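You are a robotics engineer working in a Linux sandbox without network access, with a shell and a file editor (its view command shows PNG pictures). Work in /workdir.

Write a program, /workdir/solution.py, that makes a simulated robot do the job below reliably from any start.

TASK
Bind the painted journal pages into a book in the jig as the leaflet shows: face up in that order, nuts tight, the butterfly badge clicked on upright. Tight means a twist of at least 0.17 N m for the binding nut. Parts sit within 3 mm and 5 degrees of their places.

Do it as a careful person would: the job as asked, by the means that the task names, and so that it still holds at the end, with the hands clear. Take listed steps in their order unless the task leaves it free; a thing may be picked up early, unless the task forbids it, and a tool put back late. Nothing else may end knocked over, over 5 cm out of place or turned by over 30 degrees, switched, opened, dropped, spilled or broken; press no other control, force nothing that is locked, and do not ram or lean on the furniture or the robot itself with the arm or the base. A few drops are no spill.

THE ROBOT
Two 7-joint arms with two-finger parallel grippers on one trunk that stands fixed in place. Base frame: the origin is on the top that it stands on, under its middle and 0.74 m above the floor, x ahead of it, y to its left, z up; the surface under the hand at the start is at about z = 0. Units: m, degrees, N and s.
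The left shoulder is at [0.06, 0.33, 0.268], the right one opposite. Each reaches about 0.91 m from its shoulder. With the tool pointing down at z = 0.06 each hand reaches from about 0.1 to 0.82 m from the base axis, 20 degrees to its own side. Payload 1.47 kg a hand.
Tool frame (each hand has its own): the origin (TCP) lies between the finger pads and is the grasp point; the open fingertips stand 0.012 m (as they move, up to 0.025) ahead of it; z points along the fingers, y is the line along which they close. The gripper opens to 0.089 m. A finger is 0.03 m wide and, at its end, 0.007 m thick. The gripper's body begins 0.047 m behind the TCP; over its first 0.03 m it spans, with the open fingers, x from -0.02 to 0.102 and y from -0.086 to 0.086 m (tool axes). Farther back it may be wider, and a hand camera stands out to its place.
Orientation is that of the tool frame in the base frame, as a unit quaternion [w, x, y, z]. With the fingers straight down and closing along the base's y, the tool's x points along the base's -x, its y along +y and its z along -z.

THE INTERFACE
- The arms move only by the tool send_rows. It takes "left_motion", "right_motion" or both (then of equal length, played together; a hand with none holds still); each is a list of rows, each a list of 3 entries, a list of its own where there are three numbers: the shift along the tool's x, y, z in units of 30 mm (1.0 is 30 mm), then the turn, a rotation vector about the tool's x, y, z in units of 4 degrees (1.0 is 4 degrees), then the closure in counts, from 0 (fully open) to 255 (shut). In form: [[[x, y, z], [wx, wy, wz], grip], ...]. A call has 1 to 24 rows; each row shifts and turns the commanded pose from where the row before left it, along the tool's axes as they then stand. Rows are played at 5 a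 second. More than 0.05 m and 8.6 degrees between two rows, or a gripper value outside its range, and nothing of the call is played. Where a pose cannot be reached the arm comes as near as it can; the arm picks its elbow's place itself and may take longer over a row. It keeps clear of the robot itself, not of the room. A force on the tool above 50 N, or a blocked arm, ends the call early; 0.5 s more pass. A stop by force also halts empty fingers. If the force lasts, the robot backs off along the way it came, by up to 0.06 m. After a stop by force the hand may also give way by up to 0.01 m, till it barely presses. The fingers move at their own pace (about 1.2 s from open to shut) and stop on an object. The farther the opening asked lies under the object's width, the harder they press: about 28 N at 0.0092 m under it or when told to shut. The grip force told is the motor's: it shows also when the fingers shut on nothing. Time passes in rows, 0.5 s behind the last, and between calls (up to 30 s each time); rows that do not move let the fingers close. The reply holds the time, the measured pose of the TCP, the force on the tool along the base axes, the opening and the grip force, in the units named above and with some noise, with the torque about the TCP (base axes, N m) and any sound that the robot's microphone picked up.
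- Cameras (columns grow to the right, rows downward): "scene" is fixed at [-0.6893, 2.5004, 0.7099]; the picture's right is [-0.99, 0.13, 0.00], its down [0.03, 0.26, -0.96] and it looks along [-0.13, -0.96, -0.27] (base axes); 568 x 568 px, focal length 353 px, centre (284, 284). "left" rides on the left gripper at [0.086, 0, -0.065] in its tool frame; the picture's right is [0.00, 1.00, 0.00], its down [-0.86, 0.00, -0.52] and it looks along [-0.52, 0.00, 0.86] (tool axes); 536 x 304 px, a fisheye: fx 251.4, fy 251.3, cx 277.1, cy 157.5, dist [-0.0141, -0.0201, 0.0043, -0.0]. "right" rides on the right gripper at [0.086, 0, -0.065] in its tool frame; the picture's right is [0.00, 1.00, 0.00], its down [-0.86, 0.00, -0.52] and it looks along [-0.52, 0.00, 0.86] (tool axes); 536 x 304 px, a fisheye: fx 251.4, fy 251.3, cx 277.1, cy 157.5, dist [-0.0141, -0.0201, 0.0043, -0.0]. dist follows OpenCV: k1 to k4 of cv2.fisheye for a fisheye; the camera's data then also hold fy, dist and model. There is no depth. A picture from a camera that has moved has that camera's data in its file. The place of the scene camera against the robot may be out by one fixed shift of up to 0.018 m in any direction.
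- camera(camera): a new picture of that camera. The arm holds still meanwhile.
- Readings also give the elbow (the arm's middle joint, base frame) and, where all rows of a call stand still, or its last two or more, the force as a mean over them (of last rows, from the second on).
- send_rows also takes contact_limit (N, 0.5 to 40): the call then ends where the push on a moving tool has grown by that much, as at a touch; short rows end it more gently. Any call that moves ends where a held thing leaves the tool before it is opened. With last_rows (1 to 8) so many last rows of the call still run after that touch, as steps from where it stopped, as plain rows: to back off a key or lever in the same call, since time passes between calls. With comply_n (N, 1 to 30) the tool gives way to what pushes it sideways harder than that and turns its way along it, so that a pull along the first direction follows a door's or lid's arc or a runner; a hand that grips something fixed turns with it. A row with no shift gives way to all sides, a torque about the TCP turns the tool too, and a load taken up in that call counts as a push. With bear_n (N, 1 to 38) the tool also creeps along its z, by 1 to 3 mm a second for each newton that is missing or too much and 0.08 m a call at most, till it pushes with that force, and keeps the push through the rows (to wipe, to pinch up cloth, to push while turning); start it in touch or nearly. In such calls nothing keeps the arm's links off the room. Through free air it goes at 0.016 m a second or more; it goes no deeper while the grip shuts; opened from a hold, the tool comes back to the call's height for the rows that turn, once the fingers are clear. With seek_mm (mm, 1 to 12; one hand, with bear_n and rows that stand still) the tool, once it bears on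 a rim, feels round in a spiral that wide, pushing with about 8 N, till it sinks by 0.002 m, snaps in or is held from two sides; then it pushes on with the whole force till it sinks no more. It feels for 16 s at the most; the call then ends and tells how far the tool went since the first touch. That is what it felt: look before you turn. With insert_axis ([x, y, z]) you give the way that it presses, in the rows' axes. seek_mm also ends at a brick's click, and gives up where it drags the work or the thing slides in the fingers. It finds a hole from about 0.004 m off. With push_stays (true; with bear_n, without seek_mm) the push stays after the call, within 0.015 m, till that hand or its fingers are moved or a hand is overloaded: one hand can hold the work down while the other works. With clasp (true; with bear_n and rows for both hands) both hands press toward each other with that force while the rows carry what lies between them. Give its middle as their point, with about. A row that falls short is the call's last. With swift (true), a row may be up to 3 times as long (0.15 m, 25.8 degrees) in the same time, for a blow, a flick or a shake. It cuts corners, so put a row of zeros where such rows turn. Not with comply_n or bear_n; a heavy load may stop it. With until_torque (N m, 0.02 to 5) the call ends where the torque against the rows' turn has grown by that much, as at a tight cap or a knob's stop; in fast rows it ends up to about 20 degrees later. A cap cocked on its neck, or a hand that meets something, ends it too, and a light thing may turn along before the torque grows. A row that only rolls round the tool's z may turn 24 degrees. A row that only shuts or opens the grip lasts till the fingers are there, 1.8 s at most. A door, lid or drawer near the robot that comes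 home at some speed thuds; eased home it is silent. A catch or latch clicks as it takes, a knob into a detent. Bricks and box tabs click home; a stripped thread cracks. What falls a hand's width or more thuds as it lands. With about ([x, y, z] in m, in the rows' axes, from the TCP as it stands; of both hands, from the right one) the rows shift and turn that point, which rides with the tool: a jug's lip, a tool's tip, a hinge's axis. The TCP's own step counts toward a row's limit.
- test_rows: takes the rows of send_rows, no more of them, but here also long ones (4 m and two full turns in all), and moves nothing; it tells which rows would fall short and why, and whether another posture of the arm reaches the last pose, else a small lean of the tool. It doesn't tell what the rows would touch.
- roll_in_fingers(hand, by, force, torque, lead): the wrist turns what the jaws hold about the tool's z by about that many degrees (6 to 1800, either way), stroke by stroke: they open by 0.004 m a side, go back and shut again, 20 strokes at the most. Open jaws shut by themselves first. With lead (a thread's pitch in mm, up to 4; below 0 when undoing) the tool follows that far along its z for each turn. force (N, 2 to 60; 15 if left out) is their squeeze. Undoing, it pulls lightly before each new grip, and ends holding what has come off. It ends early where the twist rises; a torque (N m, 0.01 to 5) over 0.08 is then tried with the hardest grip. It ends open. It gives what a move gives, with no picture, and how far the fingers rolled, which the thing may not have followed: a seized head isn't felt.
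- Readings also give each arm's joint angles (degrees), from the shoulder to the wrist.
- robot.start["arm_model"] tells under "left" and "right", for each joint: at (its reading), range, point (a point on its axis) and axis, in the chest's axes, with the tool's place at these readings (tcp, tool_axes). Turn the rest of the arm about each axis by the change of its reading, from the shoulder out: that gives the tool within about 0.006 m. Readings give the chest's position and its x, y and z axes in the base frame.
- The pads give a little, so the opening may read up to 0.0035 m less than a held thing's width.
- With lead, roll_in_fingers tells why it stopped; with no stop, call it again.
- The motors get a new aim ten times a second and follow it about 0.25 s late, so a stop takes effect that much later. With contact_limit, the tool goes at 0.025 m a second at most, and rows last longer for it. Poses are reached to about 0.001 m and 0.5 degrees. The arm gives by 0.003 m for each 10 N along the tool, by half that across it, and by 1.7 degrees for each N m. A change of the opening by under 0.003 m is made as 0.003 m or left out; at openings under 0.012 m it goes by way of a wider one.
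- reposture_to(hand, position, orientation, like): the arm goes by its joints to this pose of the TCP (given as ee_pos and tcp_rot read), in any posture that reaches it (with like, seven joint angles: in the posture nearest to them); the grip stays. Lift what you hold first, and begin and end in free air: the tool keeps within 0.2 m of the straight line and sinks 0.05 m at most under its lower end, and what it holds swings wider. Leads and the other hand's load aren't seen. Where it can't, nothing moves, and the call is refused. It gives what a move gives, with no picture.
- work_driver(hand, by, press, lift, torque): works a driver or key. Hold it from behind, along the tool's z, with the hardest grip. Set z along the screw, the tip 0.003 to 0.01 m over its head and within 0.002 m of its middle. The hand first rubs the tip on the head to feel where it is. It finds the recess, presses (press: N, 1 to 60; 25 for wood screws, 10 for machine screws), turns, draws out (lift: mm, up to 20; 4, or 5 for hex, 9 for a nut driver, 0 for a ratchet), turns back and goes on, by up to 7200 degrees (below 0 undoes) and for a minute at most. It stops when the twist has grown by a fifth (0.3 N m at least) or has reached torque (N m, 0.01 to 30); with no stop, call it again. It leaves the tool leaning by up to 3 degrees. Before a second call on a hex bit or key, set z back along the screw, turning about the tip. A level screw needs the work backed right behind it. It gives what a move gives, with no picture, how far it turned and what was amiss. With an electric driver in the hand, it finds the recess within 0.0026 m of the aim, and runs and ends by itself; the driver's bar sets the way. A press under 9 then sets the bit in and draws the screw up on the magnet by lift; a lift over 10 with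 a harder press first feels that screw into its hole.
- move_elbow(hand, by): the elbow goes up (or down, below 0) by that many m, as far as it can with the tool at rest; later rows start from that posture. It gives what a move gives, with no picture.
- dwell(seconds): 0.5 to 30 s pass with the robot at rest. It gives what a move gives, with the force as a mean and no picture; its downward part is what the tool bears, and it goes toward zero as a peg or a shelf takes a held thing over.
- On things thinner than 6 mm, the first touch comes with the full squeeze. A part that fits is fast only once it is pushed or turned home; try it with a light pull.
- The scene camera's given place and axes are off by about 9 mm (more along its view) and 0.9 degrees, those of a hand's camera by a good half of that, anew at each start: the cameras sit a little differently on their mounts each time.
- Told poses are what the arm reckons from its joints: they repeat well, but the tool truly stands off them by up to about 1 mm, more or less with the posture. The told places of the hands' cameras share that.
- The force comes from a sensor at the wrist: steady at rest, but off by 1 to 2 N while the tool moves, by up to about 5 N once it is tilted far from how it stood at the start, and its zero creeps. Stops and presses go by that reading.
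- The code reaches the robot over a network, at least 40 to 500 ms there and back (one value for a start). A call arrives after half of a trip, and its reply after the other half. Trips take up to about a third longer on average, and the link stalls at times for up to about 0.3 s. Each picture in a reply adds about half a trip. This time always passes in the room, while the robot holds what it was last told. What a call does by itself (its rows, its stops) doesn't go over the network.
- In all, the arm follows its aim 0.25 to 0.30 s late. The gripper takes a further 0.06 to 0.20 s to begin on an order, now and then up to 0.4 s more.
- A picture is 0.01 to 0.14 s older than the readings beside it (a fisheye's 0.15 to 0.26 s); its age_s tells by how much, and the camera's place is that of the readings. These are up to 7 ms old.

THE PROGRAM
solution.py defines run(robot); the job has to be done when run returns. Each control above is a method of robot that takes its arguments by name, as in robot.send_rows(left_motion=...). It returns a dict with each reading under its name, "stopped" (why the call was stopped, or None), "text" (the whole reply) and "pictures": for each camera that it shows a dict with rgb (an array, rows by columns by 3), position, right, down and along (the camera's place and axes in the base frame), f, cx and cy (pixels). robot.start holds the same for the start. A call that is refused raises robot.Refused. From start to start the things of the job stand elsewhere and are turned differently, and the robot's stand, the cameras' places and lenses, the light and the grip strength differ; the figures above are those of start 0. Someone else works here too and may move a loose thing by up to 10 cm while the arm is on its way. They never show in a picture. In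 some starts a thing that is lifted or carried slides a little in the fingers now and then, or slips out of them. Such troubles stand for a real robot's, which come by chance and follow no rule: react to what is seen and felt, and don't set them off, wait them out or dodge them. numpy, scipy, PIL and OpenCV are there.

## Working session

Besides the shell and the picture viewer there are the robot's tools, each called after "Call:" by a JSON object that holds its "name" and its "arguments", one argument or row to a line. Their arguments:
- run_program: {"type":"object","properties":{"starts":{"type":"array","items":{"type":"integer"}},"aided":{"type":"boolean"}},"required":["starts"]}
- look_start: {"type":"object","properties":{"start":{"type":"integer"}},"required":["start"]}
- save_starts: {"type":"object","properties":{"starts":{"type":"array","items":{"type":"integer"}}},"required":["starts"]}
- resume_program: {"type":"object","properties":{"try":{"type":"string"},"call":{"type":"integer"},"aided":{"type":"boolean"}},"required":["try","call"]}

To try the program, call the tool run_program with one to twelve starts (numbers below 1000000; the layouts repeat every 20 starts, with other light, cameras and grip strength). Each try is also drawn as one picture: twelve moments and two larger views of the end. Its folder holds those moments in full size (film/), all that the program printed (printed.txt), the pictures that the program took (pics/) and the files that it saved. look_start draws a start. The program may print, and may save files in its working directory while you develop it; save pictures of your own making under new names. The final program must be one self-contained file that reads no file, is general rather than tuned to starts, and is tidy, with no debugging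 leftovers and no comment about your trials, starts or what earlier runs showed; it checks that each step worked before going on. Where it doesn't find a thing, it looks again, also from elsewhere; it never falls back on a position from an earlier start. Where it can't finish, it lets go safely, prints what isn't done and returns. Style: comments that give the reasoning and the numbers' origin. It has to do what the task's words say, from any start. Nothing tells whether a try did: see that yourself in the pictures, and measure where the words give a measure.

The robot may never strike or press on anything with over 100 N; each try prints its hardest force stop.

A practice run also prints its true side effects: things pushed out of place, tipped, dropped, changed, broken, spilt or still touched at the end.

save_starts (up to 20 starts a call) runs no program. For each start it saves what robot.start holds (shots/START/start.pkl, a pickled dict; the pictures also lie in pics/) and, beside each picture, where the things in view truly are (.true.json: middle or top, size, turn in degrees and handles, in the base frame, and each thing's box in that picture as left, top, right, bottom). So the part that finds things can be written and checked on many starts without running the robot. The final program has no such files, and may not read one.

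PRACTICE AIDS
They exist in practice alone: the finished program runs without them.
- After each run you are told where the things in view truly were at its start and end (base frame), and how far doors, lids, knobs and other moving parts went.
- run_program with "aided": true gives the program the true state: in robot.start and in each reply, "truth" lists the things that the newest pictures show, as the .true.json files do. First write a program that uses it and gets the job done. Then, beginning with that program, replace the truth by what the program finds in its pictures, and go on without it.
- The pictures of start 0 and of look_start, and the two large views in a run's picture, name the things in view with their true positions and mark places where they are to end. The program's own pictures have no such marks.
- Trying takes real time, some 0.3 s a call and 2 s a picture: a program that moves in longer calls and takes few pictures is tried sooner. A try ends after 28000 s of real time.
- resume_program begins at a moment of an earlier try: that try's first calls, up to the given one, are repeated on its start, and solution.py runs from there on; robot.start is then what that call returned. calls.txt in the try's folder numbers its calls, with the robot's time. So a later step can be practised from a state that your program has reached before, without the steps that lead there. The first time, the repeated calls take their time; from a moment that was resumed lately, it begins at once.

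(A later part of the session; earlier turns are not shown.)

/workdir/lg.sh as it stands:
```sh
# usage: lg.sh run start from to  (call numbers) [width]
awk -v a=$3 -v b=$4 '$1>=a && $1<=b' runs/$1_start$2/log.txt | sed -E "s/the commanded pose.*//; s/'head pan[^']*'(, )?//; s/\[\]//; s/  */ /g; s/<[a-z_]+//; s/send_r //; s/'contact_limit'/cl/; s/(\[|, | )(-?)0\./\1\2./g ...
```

Call:
{"name": "run_program", "arguments": {
  "starts": [140,142,145,147,149,151,154,157],
  "aided": true
}}

```text
start 140: the program ran to its end; ended at 1132 s after 774 calls; force stops 0; side effects: none; picture: runs/031_start140/film.png
truly, at the start (base frame, m): red painted page middle [0.253, -0.405, 0.03], turned -86.0 degrees; yellow butterfly page middle [0.409, 0.265, 0.03], turned -93.0 degrees; teal painted page middle [0.253, 0.265, 0.03], turned -88.0 degrees; white intention page middle [0.409, 0.11, 0.03], turned -95.0 degrees; front cover middle [0.409, -0.405, 0.033], turned -87.0 degrees; spine strip middle [0.266, -0.24, 0.022], turned -90.0 degrees; binding nut middle [0.219, 0.174, 0.015], turned -76.0 degrees; binding nut middle [0.273, 0.188, 0.015], turned -111.0 degrees; butterfly badge middle [0.395, 0.022, 0.015], turned -145.0 degrees; back cover middle [0.286, -0.07, 0.044], turned -90.0 degrees; binding leaflet middle [0.598, -0.07, 0.133], turned -90.0 degrees; binding board middle [0.331, -0.07, 0.018], turned -90.0 degrees
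truly, at the end (base frame, m): red painted page middle [0.287, -0.071, 0.033], turned -90.0 degrees; yellow butterfly page middle [0.287, -0.07, 0.036], turned -90.0 degrees; teal painted page middle [0.242, 0.261, 0.03], turned -84.0 degrees; front cover middle [0.287, -0.071, 0.043], turned -90.0 degrees; spine strip middle [0.265, -0.237, 0.022], turned -94.0 degrees; binding nut middle [0.219, 0.174, 0.015], turned -76.0 degrees; binding nut middle [0.273, 0.188, 0.015], turned -111.0 degrees; butterfly badge middle [0.395, 0.021, 0.015], turned -145.0 degrees; back cover middle [0.286, -0.07, 0.044], turned -90.0 degrees; binding board middle [0.331, -0.07, 0.018], turned -90.0 degrees; binding leaflet middle [0.598, -0.07, 0.133], turned -90.0 degrees; yellow brush cloth middle [0.311, 0.477, 0.021], its own corners [[0.232, 0.393, 0.004], [0.315, 0.458, 0.001], [0.359, 0.563, 0.001], [0.201, 0.465, 0.001]], 23% lying open
[131] done find the jig and the parts
[159]   forced drop at 2/12
[298] done lay the red page on the posts
[395]   forced drop at 5/11
[505]   the left camera does not make out the yellow page in the hand
[531] done lay the yellow page on the posts
[600]   the teal page did not come to lie on a rest
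[674]   the teal page did not come to lie on a rest
[747]   the teal page did not come to lie on a rest
[816]   the teal page did not come to lie on a rest
[816] FAILED lay the teal page on the posts
[904]   forced drop at 1/10
[965] done lay the white page on the posts
[999]   forced drop at 1/11
[1072]   the front cover did not come to lie on a rest
[1131] done lay the front cover on the posts

start 142: the program ran to its end; ended at 385 s after 223 calls; force stops 0; side effects: none; picture: runs/031_start142/film.png
truly, at the start (base frame, m): red painted page middle [0.253, -0.355, 0.03], turned -86.0 degrees; yellow butterfly page middle [0.409, 0.315, 0.03], turned -93.0 degrees; teal painted page middle [0.253, 0.315, 0.03], turned -88.0 degrees; white intention page middle [0.409, 0.16, 0.03], turned -95.0 degrees; front cover middle [0.409, -0.355, 0.033], turned -87.0 degrees; spine strip middle [0.266, -0.19, 0.022], turned -90.0 degrees; binding nut middle [0.161, 0.113, 0.006], turned 108.0 degrees; binding nut middle [0.277, -0.138, 0.015], turned 68.0 degrees; butterfly badge middle [0.412, -0.127, 0.015], turned 84.0 degrees; back cover middle [0.286, -0.02, 0.044], turned -90.0 degrees; binding board middle [0.331, -0.02, 0.018], turned -90.0 degrees; binding leaflet middle [0.598, -0.02, 0.133], turned -90.0 degrees
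truly, at the end (base frame, m): red painted page middle [0.286, -0.021, 0.033], turned -90.0 degrees; yellow butterfly page middle [0.349, 0.063, 0.052], turned -88.0 degrees; teal painted page middle [0.253, 0.315, 0.03], turned -88.0 degrees; white intention page middle [0.409, 0.16, 0.03], turned -95.0 degrees; front cover middle [0.409, -0.355, 0.033], turned -87.0 degrees; spine strip middle [0.266, -0.19, 0.022], turned -90.0 degrees; binding nut middle [0.161, 0.113, 0.006], turned 108.0 degrees; binding nut middle [0.277, -0.138, 0.015], turned 68.0 degrees; butterfly badge middle [0.412, -0.127, 0.015], turned 84.0 degrees; back cover middle [0.286, -0.02, 0.044], turned -90.0 degrees; binding board middle [0.331, -0.02, 0.018], turned -90.0 degrees; binding leaflet middle [0.598, -0.02, 0.133], turned -90.0 degrees; yellow brush cloth middle [0.311, 0.527, 0.021], its own corners [[0.232, 0.443, 0.004], [0.315, 0.508, 0.001], [0.359, 0.613, 0.001], [0.201, 0.515, 0.001]], 23% lying open; small green canvas middle [0.591, 0.47, 0.009], turned -176.0 degrees
[153] done find the jig and the parts
[189]   forced drop at 10/12
[338] done lay the red page on the posts
[383]   forced drop at 10/15
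[384]   no camera can be brought over the yellow page
[384]   no camera can be brought over the yellow page
[384]   no camera can be brought over the yellow page
[384] FAILED lay the yellow page on the posts
[384]   no camera can be brought over the teal page
[384]   no camera can be brought over the teal page
[384]   no camera can be brought over the teal page
[384]   no camera can be brought over the teal page
[384] FAILED lay the teal page on the posts
[384]   no camera can be brought over the white page
[384]   no camera can be brought over the white page
[384]   no camera can be brought over the white page
[384]   no camera can be brought over the white page
[384] FAILED lay the white page on the posts
[384]   no camera can be brought over the front cover
[384]   no camera can be brought over the front cover
[384]   no camera can be brought over the front cover
[384]   no camera can be brought over the front cover
[384] FAILED lay the front cover on the posts

start 145: the program ran to its end; ended at 1025 s after 713 calls; force stops 0; side effects: bind front is still touched; picture: runs/031_start145/film.png
truly, at the start (base frame, m): red painted page middle [0.203, -0.355, 0.03], turned -86.0 degrees; yellow butterfly page middle [0.359, 0.315, 0.03], turned -93.0 degrees; teal painted page middle [0.203, 0.315, 0.03], turned -88.0 degrees; white intention page middle [0.359, 0.16, 0.03], turned -95.0 degrees; front cover middle [0.359, -0.355, 0.033], turned -87.0 degrees; spine strip middle [0.216, -0.19, 0.022], turned -90.0 degrees; binding nut middle [0.14, 0.131, 0.015], turned 73.0 degrees; binding nut middle [0.235, 0.074, 0.015], turned 38.0 degrees; butterfly badge middle [0.384, -0.07, 0.015], turned -57.0 degrees; back cover middle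 [0.236, -0.02, 0.044], turned -90.0 degrees; binding leaflet middle [0.548, -0.02, 0.133], turned -90.0 degrees; binding board middle [0.281, -0.02, 0.018], turned -90.0 degrees; small blue canvas middle [0.541, -0.53, 0.009], turned -86.0 degrees
truly, at the end (base frame, m): red painted page middle [0.236, -0.02, 0.033], turned -90.0 degrees; yellow butterfly page middle [0.237, -0.02, 0.036], turned -90.0 degrees; teal painted page middle [0.26, 0.142, 0.022], turned -116.0 degrees; white intention page middle [0.236, -0.019, 0.038], turned -90.0 degrees; front cover middle [0.208, -0.365, 0.049], turned -86.0 degrees; spine strip middle [0.217, -0.188, 0.022], turned -92.0 degrees; butterfly badge middle [0.384, -0.07, 0.015], turned -56.0 degrees; back cover middle [0.236, -0.02, 0.044], turned -90.0 degrees; binding board middle [0.281, -0.02, 0.018], turned -90.0 degrees; small blue canvas middle [0.541, -0.53, 0.009], turned -86.0 degrees; binding leaflet middle [0.55, -0.02, 0.133], turned -91.0 degrees
[132] done find the jig and the parts
[164]   forced drop at 11/12
[304] done lay the red page on the posts
[341]   the jaws did not shut on the yellow page alone
[377]   the finger met something on its way under the yellow page
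[418]   forced drop at 13/16
[478] done lay the yellow page on the posts
[510]   forced drop at 5/15
[558]   the left hand did not get where it was sent: None
[628]   no teal page is to be seen
[691]   no teal page is to be seen
[691] FAILED lay the teal page on the posts
[736]   the white page no longer shows where it was
[838]   forced drop at 10/15
[873]   the jaws did not shut on the white page alone
[934] done lay the white page on the posts
[970]   forced drop at 9/11
[1018]   the left hand did not get where it was sent: None
[1021]   the left hand did not get where it was sent: None
[1024]   the left hand did not get where it was sent: None
[1024] FAILED lay the front cover on the posts

start 147: the program ran to its end; ended at 829 s after 640 calls; force stops 0; side effects: bind front is still touched; picture: runs/031_start147/film.png
truly, at the start (base frame, m): red painted page middle [0.203, -0.455, 0.03], turned -86.0 degrees; yellow butterfly page middle [0.359, 0.215, 0.03], turned -93.0 degrees; teal painted page middle [0.203, 0.215, 0.03], turned -88.0 degrees; white intention page middle [0.359, 0.06, 0.03], turned -95.0 degrees; front cover middle [0.359, -0.455, 0.033], turned -87.0 degrees; spine strip middle [0.216, -0.29, 0.022], turned -90.0 degrees; binding nut middle [0.23, 0.121, 0.015], turned -14.0 degrees; binding nut middle [0.231, 0.08, 0.015], turned 90.0 degrees; butterfly badge middle [0.378, -0.094, 0.015], turned -46.0 degrees; back cover middle [0.236, -0.12, 0.044], turned -90.0 degrees; binding leaflet middle [0.548, -0.12, 0.133], turned -90.0 degrees; binding board middle [0.281, -0.12, 0.018], turned -90.0 degrees; small blue canvas middle [0.541, -0.63, 0.009], turned -86.0 degrees
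truly, at the end (base frame, m): red painted page middle [0.236, -0.119, 0.033], turned -90.0 degrees; yellow butterfly page middle [0.236, -0.12, 0.036], turned -90.0 degrees; teal painted page middle [0.236, -0.119, 0.038], turned -90.0 degrees; white intention page middle [0.305, -0.105, 0.045], turned -106.0 degrees; front cover middle [0.236, -0.119, 0.086], turned -90.0 degrees; spine strip middle [0.216, -0.29, 0.022], turned -90.0 degrees; binding nut middle [0.23, 0.121, 0.015], turned -14.0 degrees; binding nut middle [0.231, 0.08, 0.015], turned 90.0 degrees; butterfly badge middle [0.385, -0.095, 0.015], turned -48.0 degrees; back cover middle [0.236, -0.12, 0.044], turned -90.0 degrees; binding board middle [0.281, -0.12, 0.018], turned -90.0 degrees; binding leaflet middle [0.548, -0.12, 0.133], turned -90.0 degrees; yellow brush cloth middle [0.261, 0.427, 0.021], its own corners [[0.182, 0.343, 0.004], [0.266, 0.408, 0.001], [0.309, 0.513, 0.001], [0.151, 0.415, 0.001]], 23% lying open
[133] done find the jig and the parts
[162]   forced drop at 3/12
[227] done lay the red page on the posts
[260]   forced drop at 4/15
[323] done lay the yellow page on the posts
[357]   forced drop at 3/15
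[420] done lay the teal page on the posts
[454]   forced drop at 8/10
[556]   no white page is to be seen
[634]   no white page is to be seen
[713]   no white page is to be seen
[713] FAILED lay the white page on the posts
[743]   forced drop at 3/11
[797]   the front cover did not go onto the posts
[811]   the front cover did not go onto the posts
[828]   the front cover did not go onto the posts
[828] FAILED lay the front cover on the posts

start 149: the program ran to its end; ended at 443 s after 297 calls; force stops 0; side effects: none; picture: runs/031_start149/film.png
truly, at the start (base frame, m): red painted page middle [0.203, -0.405, 0.03], turned -86.0 degrees; yellow butterfly page middle [0.359, 0.265, 0.03], turned -93.0 degrees; teal painted page middle [0.203, 0.265, 0.03], turned -88.0 degrees; white intention page middle [0.359, 0.11, 0.03], turned -95.0 degrees; front cover middle [0.359, -0.405, 0.033], turned -87.0 degrees; spine strip middle [0.216, -0.24, 0.022], turned -90.0 degrees; binding nut middle [0.234, 0.078, 0.015], turned 41.0 degrees; butterfly badge middle [0.336, -0.197, 0.015], turned -119.0 degrees; binding leaflet middle [0.548, -0.07, 0.133], turned -90.0 degrees; binding board middle [0.281, -0.07, 0.018], turned -90.0 degrees; back cover middle [0.236, -0.07, 0.044], turned -90.0 degrees; small blue canvas middle [0.541, -0.58, 0.009], turned -86.0 degrees
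truly, at the end (base frame, m): red painted page middle [0.236, -0.071, 0.033], turned -90.0 degrees; yellow butterfly page middle [0.237, -0.071, 0.036], turned -90.0 degrees; teal painted page middle [0.203, 0.265, 0.03], turned -88.0 degrees; white intention page middle [0.358, 0.109, 0.03], turned -96.0 degrees; front cover middle [0.359, -0.405, 0.033], turned -87.0 degrees; spine strip middle [0.215, -0.239, 0.022], turned -92.0 degrees; binding nut middle [0.036, 0.146, 0.006], turned 134.0 degrees; binding nut middle [0.234, 0.078, 0.015], turned 41.0 degrees; butterfly badge middle [0.336, -0.197, 0.015], turned -119.0 degrees; back cover middle [0.236, -0.07, 0.044], turned -90.0 degrees; binding board middle [0.281, -0.07, 0.018], turned -90.0 degrees; yellow brush cloth middle [0.261, 0.477, 0.021], its own corners [[0.182, 0.393, 0.004], [0.266, 0.458, 0.001], [0.309, 0.563, 0.001], [0.151, 0.465, 0.001]], 23% lying open; binding leaflet middle [0.548, -0.07, 0.133], turned -90.0 degrees; small green canvas middle [0.541, 0.42, 0.009], turned -176.0 degrees
[136] done find the jig and the parts
[168]   forced drop at 6/12
[231] done lay the red page on the posts
[270]   forced drop at 7/15
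[367]   the right hand did not get where it was sent: stopped in row 3 (right hand): the held thing left the tool; the commanded pose is now the measured one
[436] done lay the yellow page on the posts
[442]   no camera can be brought over the teal page
[442]   no camera can be brought over the teal page
[442]   no camera can be brought over the teal page
[442]   no camera can be brought over the teal page
[442] FAILED lay the teal page on the posts
[442]   no camera can be brought over the white page
[442]   no camera can be brought over the white page
[442]   no camera can be brought over the white page
[442]   no camera can be brought over the white page
[442] FAILED lay the white page on the posts
[442]   no camera can be brought over the front cover
[442]   no camera can be brought over the front cover
[442]   no camera can be brought over the front cover
[442]   no camera can be brought over the front cover
[442] FAILED lay the front cover on the posts

start 151: the program ran to its end; ended at 890 s after 567 calls; force stops 0; side effects: none; picture: runs/031_start151/film.png
truly, at the start (base frame, m): red painted page middle [0.253, -0.405, 0.03], turned -86.0 degrees; yellow butterfly page middle [0.409, 0.265, 0.03], turned -93.0 degrees; teal painted page middle [0.253, 0.265, 0.03], turned -88.0 degrees; white intention page middle [0.409, 0.11, 0.03], turned -95.0 degrees; front cover middle [0.409, -0.405, 0.033], turned -87.0 degrees; spine strip middle [0.266, -0.24, 0.022], turned -90.0 degrees; binding nut middle [0.193, -0.038, 0.015], turned 95.0 degrees; binding nut middle [0.192, -0.127, 0.015], turned 96.0 degrees; butterfly badge middle [0.421, -0.054, 0.015], turned -57.0 degrees; back cover middle [0.286, -0.07, 0.044],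 turned -90.0 degrees; binding board middle [0.331, -0.07, 0.018], turned -90.0 degrees; binding leaflet middle [0.6, -0.078, 0.133], turned -89.0 degrees; small blue canvas middle [0.591, -0.58, 0.009], turned -86.0 degrees
truly, at the end (base frame, m): red painted page middle [0.286, -0.07, 0.033], turned -90.0 degrees; yellow butterfly page middle [0.286, -0.07, 0.036], turned -90.0 degrees; teal painted page middle [0.286, -0.071, 0.038], turned -90.0 degrees; front cover middle [0.287, -0.07, 0.045], turned -90.0 degrees; spine strip middle [0.266, -0.242, 0.022], turned -92.0 degrees; binding nut middle [0.193, -0.038, 0.015], turned 95.0 degrees; binding nut middle [0.192, -0.127, 0.015], turned 96.0 degrees; butterfly badge middle [0.421, -0.054, 0.015], turned -57.0 degrees; back cover middle [0.286, -0.07, 0.044], turned -90.0 degrees; binding board middle [0.331, -0.07, 0.018], turned -90.0 degrees; binding leaflet middle [0.6, -0.078, 0.133], turned -89.0 degrees; yellow brush cloth middle [0.311, 0.477, 0.021], its own corners [[0.232, 0.393, 0.004], [0.316, 0.458, 0.001], [0.359, 0.563, 0.001], [0.201, 0.465, 0.001]], 23% lying open
[151] done find the jig and the parts
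[186]   forced drop at 11/12
[330] done lay the red page on the posts
[368]   forced drop at 10/15
[446] done lay the yellow page on the posts
[487]   forced drop at 10/15
[573] done lay the teal page on the posts
[626]   forced drop at 9/10
[700] done lay the white page on the posts
[739]   forced drop at 1/11
[889] done lay the front cover on the posts

start 154: the program ran to its end; ended at 806 s after 567 calls; force stops 0; side effects: none; picture: runs/031_start154/film.png
truly, at the start (base frame, m): red painted page middle [0.203, -0.405, 0.03], turned -86.0 degrees; yellow butterfly page middle [0.359, 0.265, 0.03], turned -93.0 degrees; teal painted page middle [0.203, 0.265, 0.03], turned -88.0 degrees; white intention page middle [0.359, 0.11, 0.03], turned -95.0 degrees; front cover middle [0.359, -0.405, 0.033], turned -87.0 degrees; spine strip middle [0.216, -0.24, 0.022], turned -90.0 degrees; butterfly badge middle [0.337, -0.178, 0.015], turned -92.0 degrees; binding leaflet middle [0.548, -0.07, 0.133], turned -90.0 degrees; small blue canvas middle [0.541, -0.58, 0.009], turned -86.0 degrees; binding board middle [0.281, -0.07, 0.018], turned -90.0 degrees; back cover middle [0.236, -0.07, 0.044], turned -90.0 degrees
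truly, at the end (base frame, m): red painted page middle [0.236, -0.07, 0.033], turned -90.0 degrees; yellow butterfly page middle [0.292, 0.218, 0.027], turned -120.0 degrees; teal painted page middle [0.236, -0.07, 0.036], turned -90.0 degrees; front cover middle [0.236, -0.07, 0.043], turned -90.0 degrees; spine strip middle [0.216, -0.241, 0.022], turned -90.0 degrees; binding nut middle [0.128, 0.015, 0.015], turned -135.0 degrees; binding nut middle [0.155, 0.185, 0.015], turned 62.0 degrees; butterfly badge middle [0.337, -0.18, 0.015], turned -92.0 degrees; back cover middle [0.236, -0.07, 0.044], turned -90.0 degrees; binding board middle [0.281, -0.07, 0.018], turned -90.0 degrees; binding leaflet middle [0.548, -0.07, 0.133], turned -90.0 degrees; yellow brush cloth middle [0.261, 0.477, 0.021], its own corners [[0.182, 0.393, 0.004], [0.266, 0.458, 0.001], [0.309, 0.563, 0.001], [0.151, 0.465, 0.001]], 23% lying open
[131] done find the jig and the parts
[162]   forced drop at 10/12
[214]   the jaws did not shut on the red page alone
[240]   there is no way to get a finger under the red page
[370] done lay the red page on the posts
[408]   forced drop at 3/15
[434]   there is no way to get a finger under the yellow page
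[467]   there is no way to get a finger under the yellow page
[500]   there is no way to get a finger under the yellow page
[500] FAILED lay the yellow page on the posts
[539]   forced drop at 15/15
[597] done lay the teal page on the posts
[632]   forced drop at 3/10
[703] done lay the white page on the posts
[739]   forced drop at 2/11
[805] done lay the front cover on the posts

start 157: the program ran to its end; ended at 629 s after 465 calls; force stops 0; side effects: none; picture: runs/031_start157/film.png
truly, at the start (base frame, m): red painted page middle [0.253, -0.305, 0.03], turned -86.0 degrees; yellow butterfly page middle [0.409, 0.365, 0.03], turned -93.0 degrees; teal painted page middle [0.253, 0.365, 0.03], turned -88.0 degrees; white intention page middle [0.409, 0.21, 0.03], turned -95.0 degrees; front cover middle [0.409, -0.305, 0.033], turned -87.0 degrees; spine strip middle [0.266, -0.14, 0.022], turned -90.0 degrees; binding nut middle [0.184, 0.098, 0.015], turned 64.0 degrees; binding nut middle [0.289, 0.181, 0.015], turned -15.0 degrees; butterfly badge middle [0.413, 0.011, 0.015], turned 55.0 degrees; back cover middle [0.286, 0.03, 0.044], turned -90.0 degrees; binding board middle [0.331, 0.03, 0.018], turned -90.0 degrees; binding leaflet middle [0.598, 0.03, 0.133], turned -90.0 degrees; small blue canvas middle [0.591, -0.48, 0.009], turned -86.0 degrees
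truly, at the end (base frame, m): red painted page middle [0.286, 0.03, 0.033], turned -90.0 degrees; yellow butterfly page middle [0.285, 0.03, 0.036], turned -90.0 degrees; teal painted page middle [0.286, 0.03, 0.038], turned -90.0 degrees; front cover middle [0.286, 0.03, 0.045], turned -90.0 degrees; spine strip middle [0.266, -0.14, 0.022], turned -90.0 degrees; binding nut middle [0.184, 0.098, 0.015], turned 64.0 degrees; binding nut middle [0.289, 0.181, 0.015], turned -15.0 degrees; butterfly badge middle [0.417, 0.01, 0.015], turned 53.0 degrees; back cover middle [0.286, 0.03, 0.044], turned -90.0 degrees; binding board middle [0.331, 0.03, 0.018], turned -90.0 degrees; binding leaflet middle [0.598, 0.03, 0.133], turned -90.0 degrees; yellow brush cloth middle [0.311, 0.577, 0.021], its own corners [[0.232, 0.493, 0.004], [0.315, 0.558, 0.001], [0.359, 0.663, 0.001], [0.201, 0.565, 0.001]], 23% lying open
[133] done find the jig and the parts
[164]   forced drop at 3/12
[234] done lay the red page on the posts
[268]   forced drop at 13/15
[332] done lay the yellow page on the posts
[367]   forced drop at 15/15
[430] done lay the teal page on the posts
[465]   forced drop at 9/10
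[531] done lay the white page on the posts
[565]   forced drop at 3/11
[628] done lay the front cover on the posts
```

```bash
cd /workdir; for s in 142 149; do n=$(grep -m1 "no camera" runs/031_start$s/log.txt | awk '{print $1}'); sh lg.sh 031 $s $((n-5)) $n 220 | grep -v PRINT; done; n=$(grep -m1 "not shut" runs/031_start145/log.txt | awk '{print $1}'); sh lg.sh 031 145 $((n-15)) $n 200
```

```text
 218 375.3 take_sheet r [.431 .255 .0752] w .0023 F [-.2 .4 .5] 
 219 376.8 take_sheet r [.4307 .2544 .1349] w .0023 F [-.1 .1 -.3] 
 220 379.8 bind_sheet r [.3721 -.0039 .1315] w .0023 F [.1 .1 -.2] 
 221 381.5 bind_sheet r [.3729 -.0481 .1309] w .0101 F [.0 .0 .2] 
 222 383.0 bind_sheet r [.3727 -.0477 .1308] w .0 F [.0 .2 .2] 
 223 384.5 look_at r [.3718 -.0483 .2003] w .0 F [.0 .1 -.1] 
 292 436.6 bind_sheet camera left #42
 292 436.6 fit bind_sheet [ .2352 -.071 .0366] y0.0 tilt0.7 sh0.87 | TRUE red pa [.236 -.071 .033] y-90.0 t0 z[.032 .035]
 293 438.1 look_at l [.2342 .0385 .1994] w .0883 F [-.8 .1 .1] 
 294 440.4 look_at repost l [.2787 .5754 .3002] w .0883 F [-.7 .0 .2] [-49 -29 1 132 1 77 -94] 
 296 441.4 look_at l [.2797 .5754 .3004] w .0883 F [-.7 .2 .3] 
 297 442.6 look_at r [.2371 -.1795 .2009] w .0122 F [4.0 -1.3 -1.7] 
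 212 317.6 look_at r [.308 .2859 .141] w .0887 F [-.7 .8 .4] 
 214 318.7 look_at camera right #31
 214 318.7 fit examine [.3588 .3153 .0315] y-3.0 tilt0.0 sh0.94 | TRUE yellow [.359 .315 .03] y-93.0 t0 z[.029 .032]
 215 320.7 take_sheet r [.3072 .2858 .2006] w .0887 F [-.8 .8 .1] 
 216 322.6 take_sheet repost r [.1935 .021 .4334] w .0887 F [-.2 .1 .3] [66 -26 2 110 1 85 58] 
 217 326.5 take_sheet repost r [.38 .2329 .2002] w .0887 F [-1.0 2.4 .8] [27 47 47 68 162 -41 66] 
 219 327.6 take_sheet r [.3797 .2334 .1229] w .0887 F [-1.1 2.0 1.3] 
 221 328.7 check_still_there camera right #32
 221 328.7 fit check_still_there [.3585 .3153 .0315] y-3.2 tilt0.0 sh0.92 | TRUE yellow [.359 .315 .03] y-93.0 t0 z[.029 .032]
 222 330.9 take_sheet r [.3797 .233 .0723] w .0281 F [-1.0 2.4 .7] 
 223 332.9 take_sheet r {cl: 5} [.3809 .255 .045] w .0281 F [-.9 2.1 1.2] 
 224 334.1 take_sheet r [.3802 .2558 .0755] w .0284 F [-1.0 4.4 1.1] 
 225 335.5 take_sheet r [.3807 .2548 .0753] w .0 F [-1.1 4.1 1.3] 
 226 336.9 withdraw r [.3807 .2548 .0753] w .0281 F [-1.1 4.2 1.4] 
 227 341.7 withdraw r [.3794 .2324 .1224] w .0281 F [-1.1 2.2 .6] 
 227 341.7 PRINT the jaws did not shut on the yellow page alone
```

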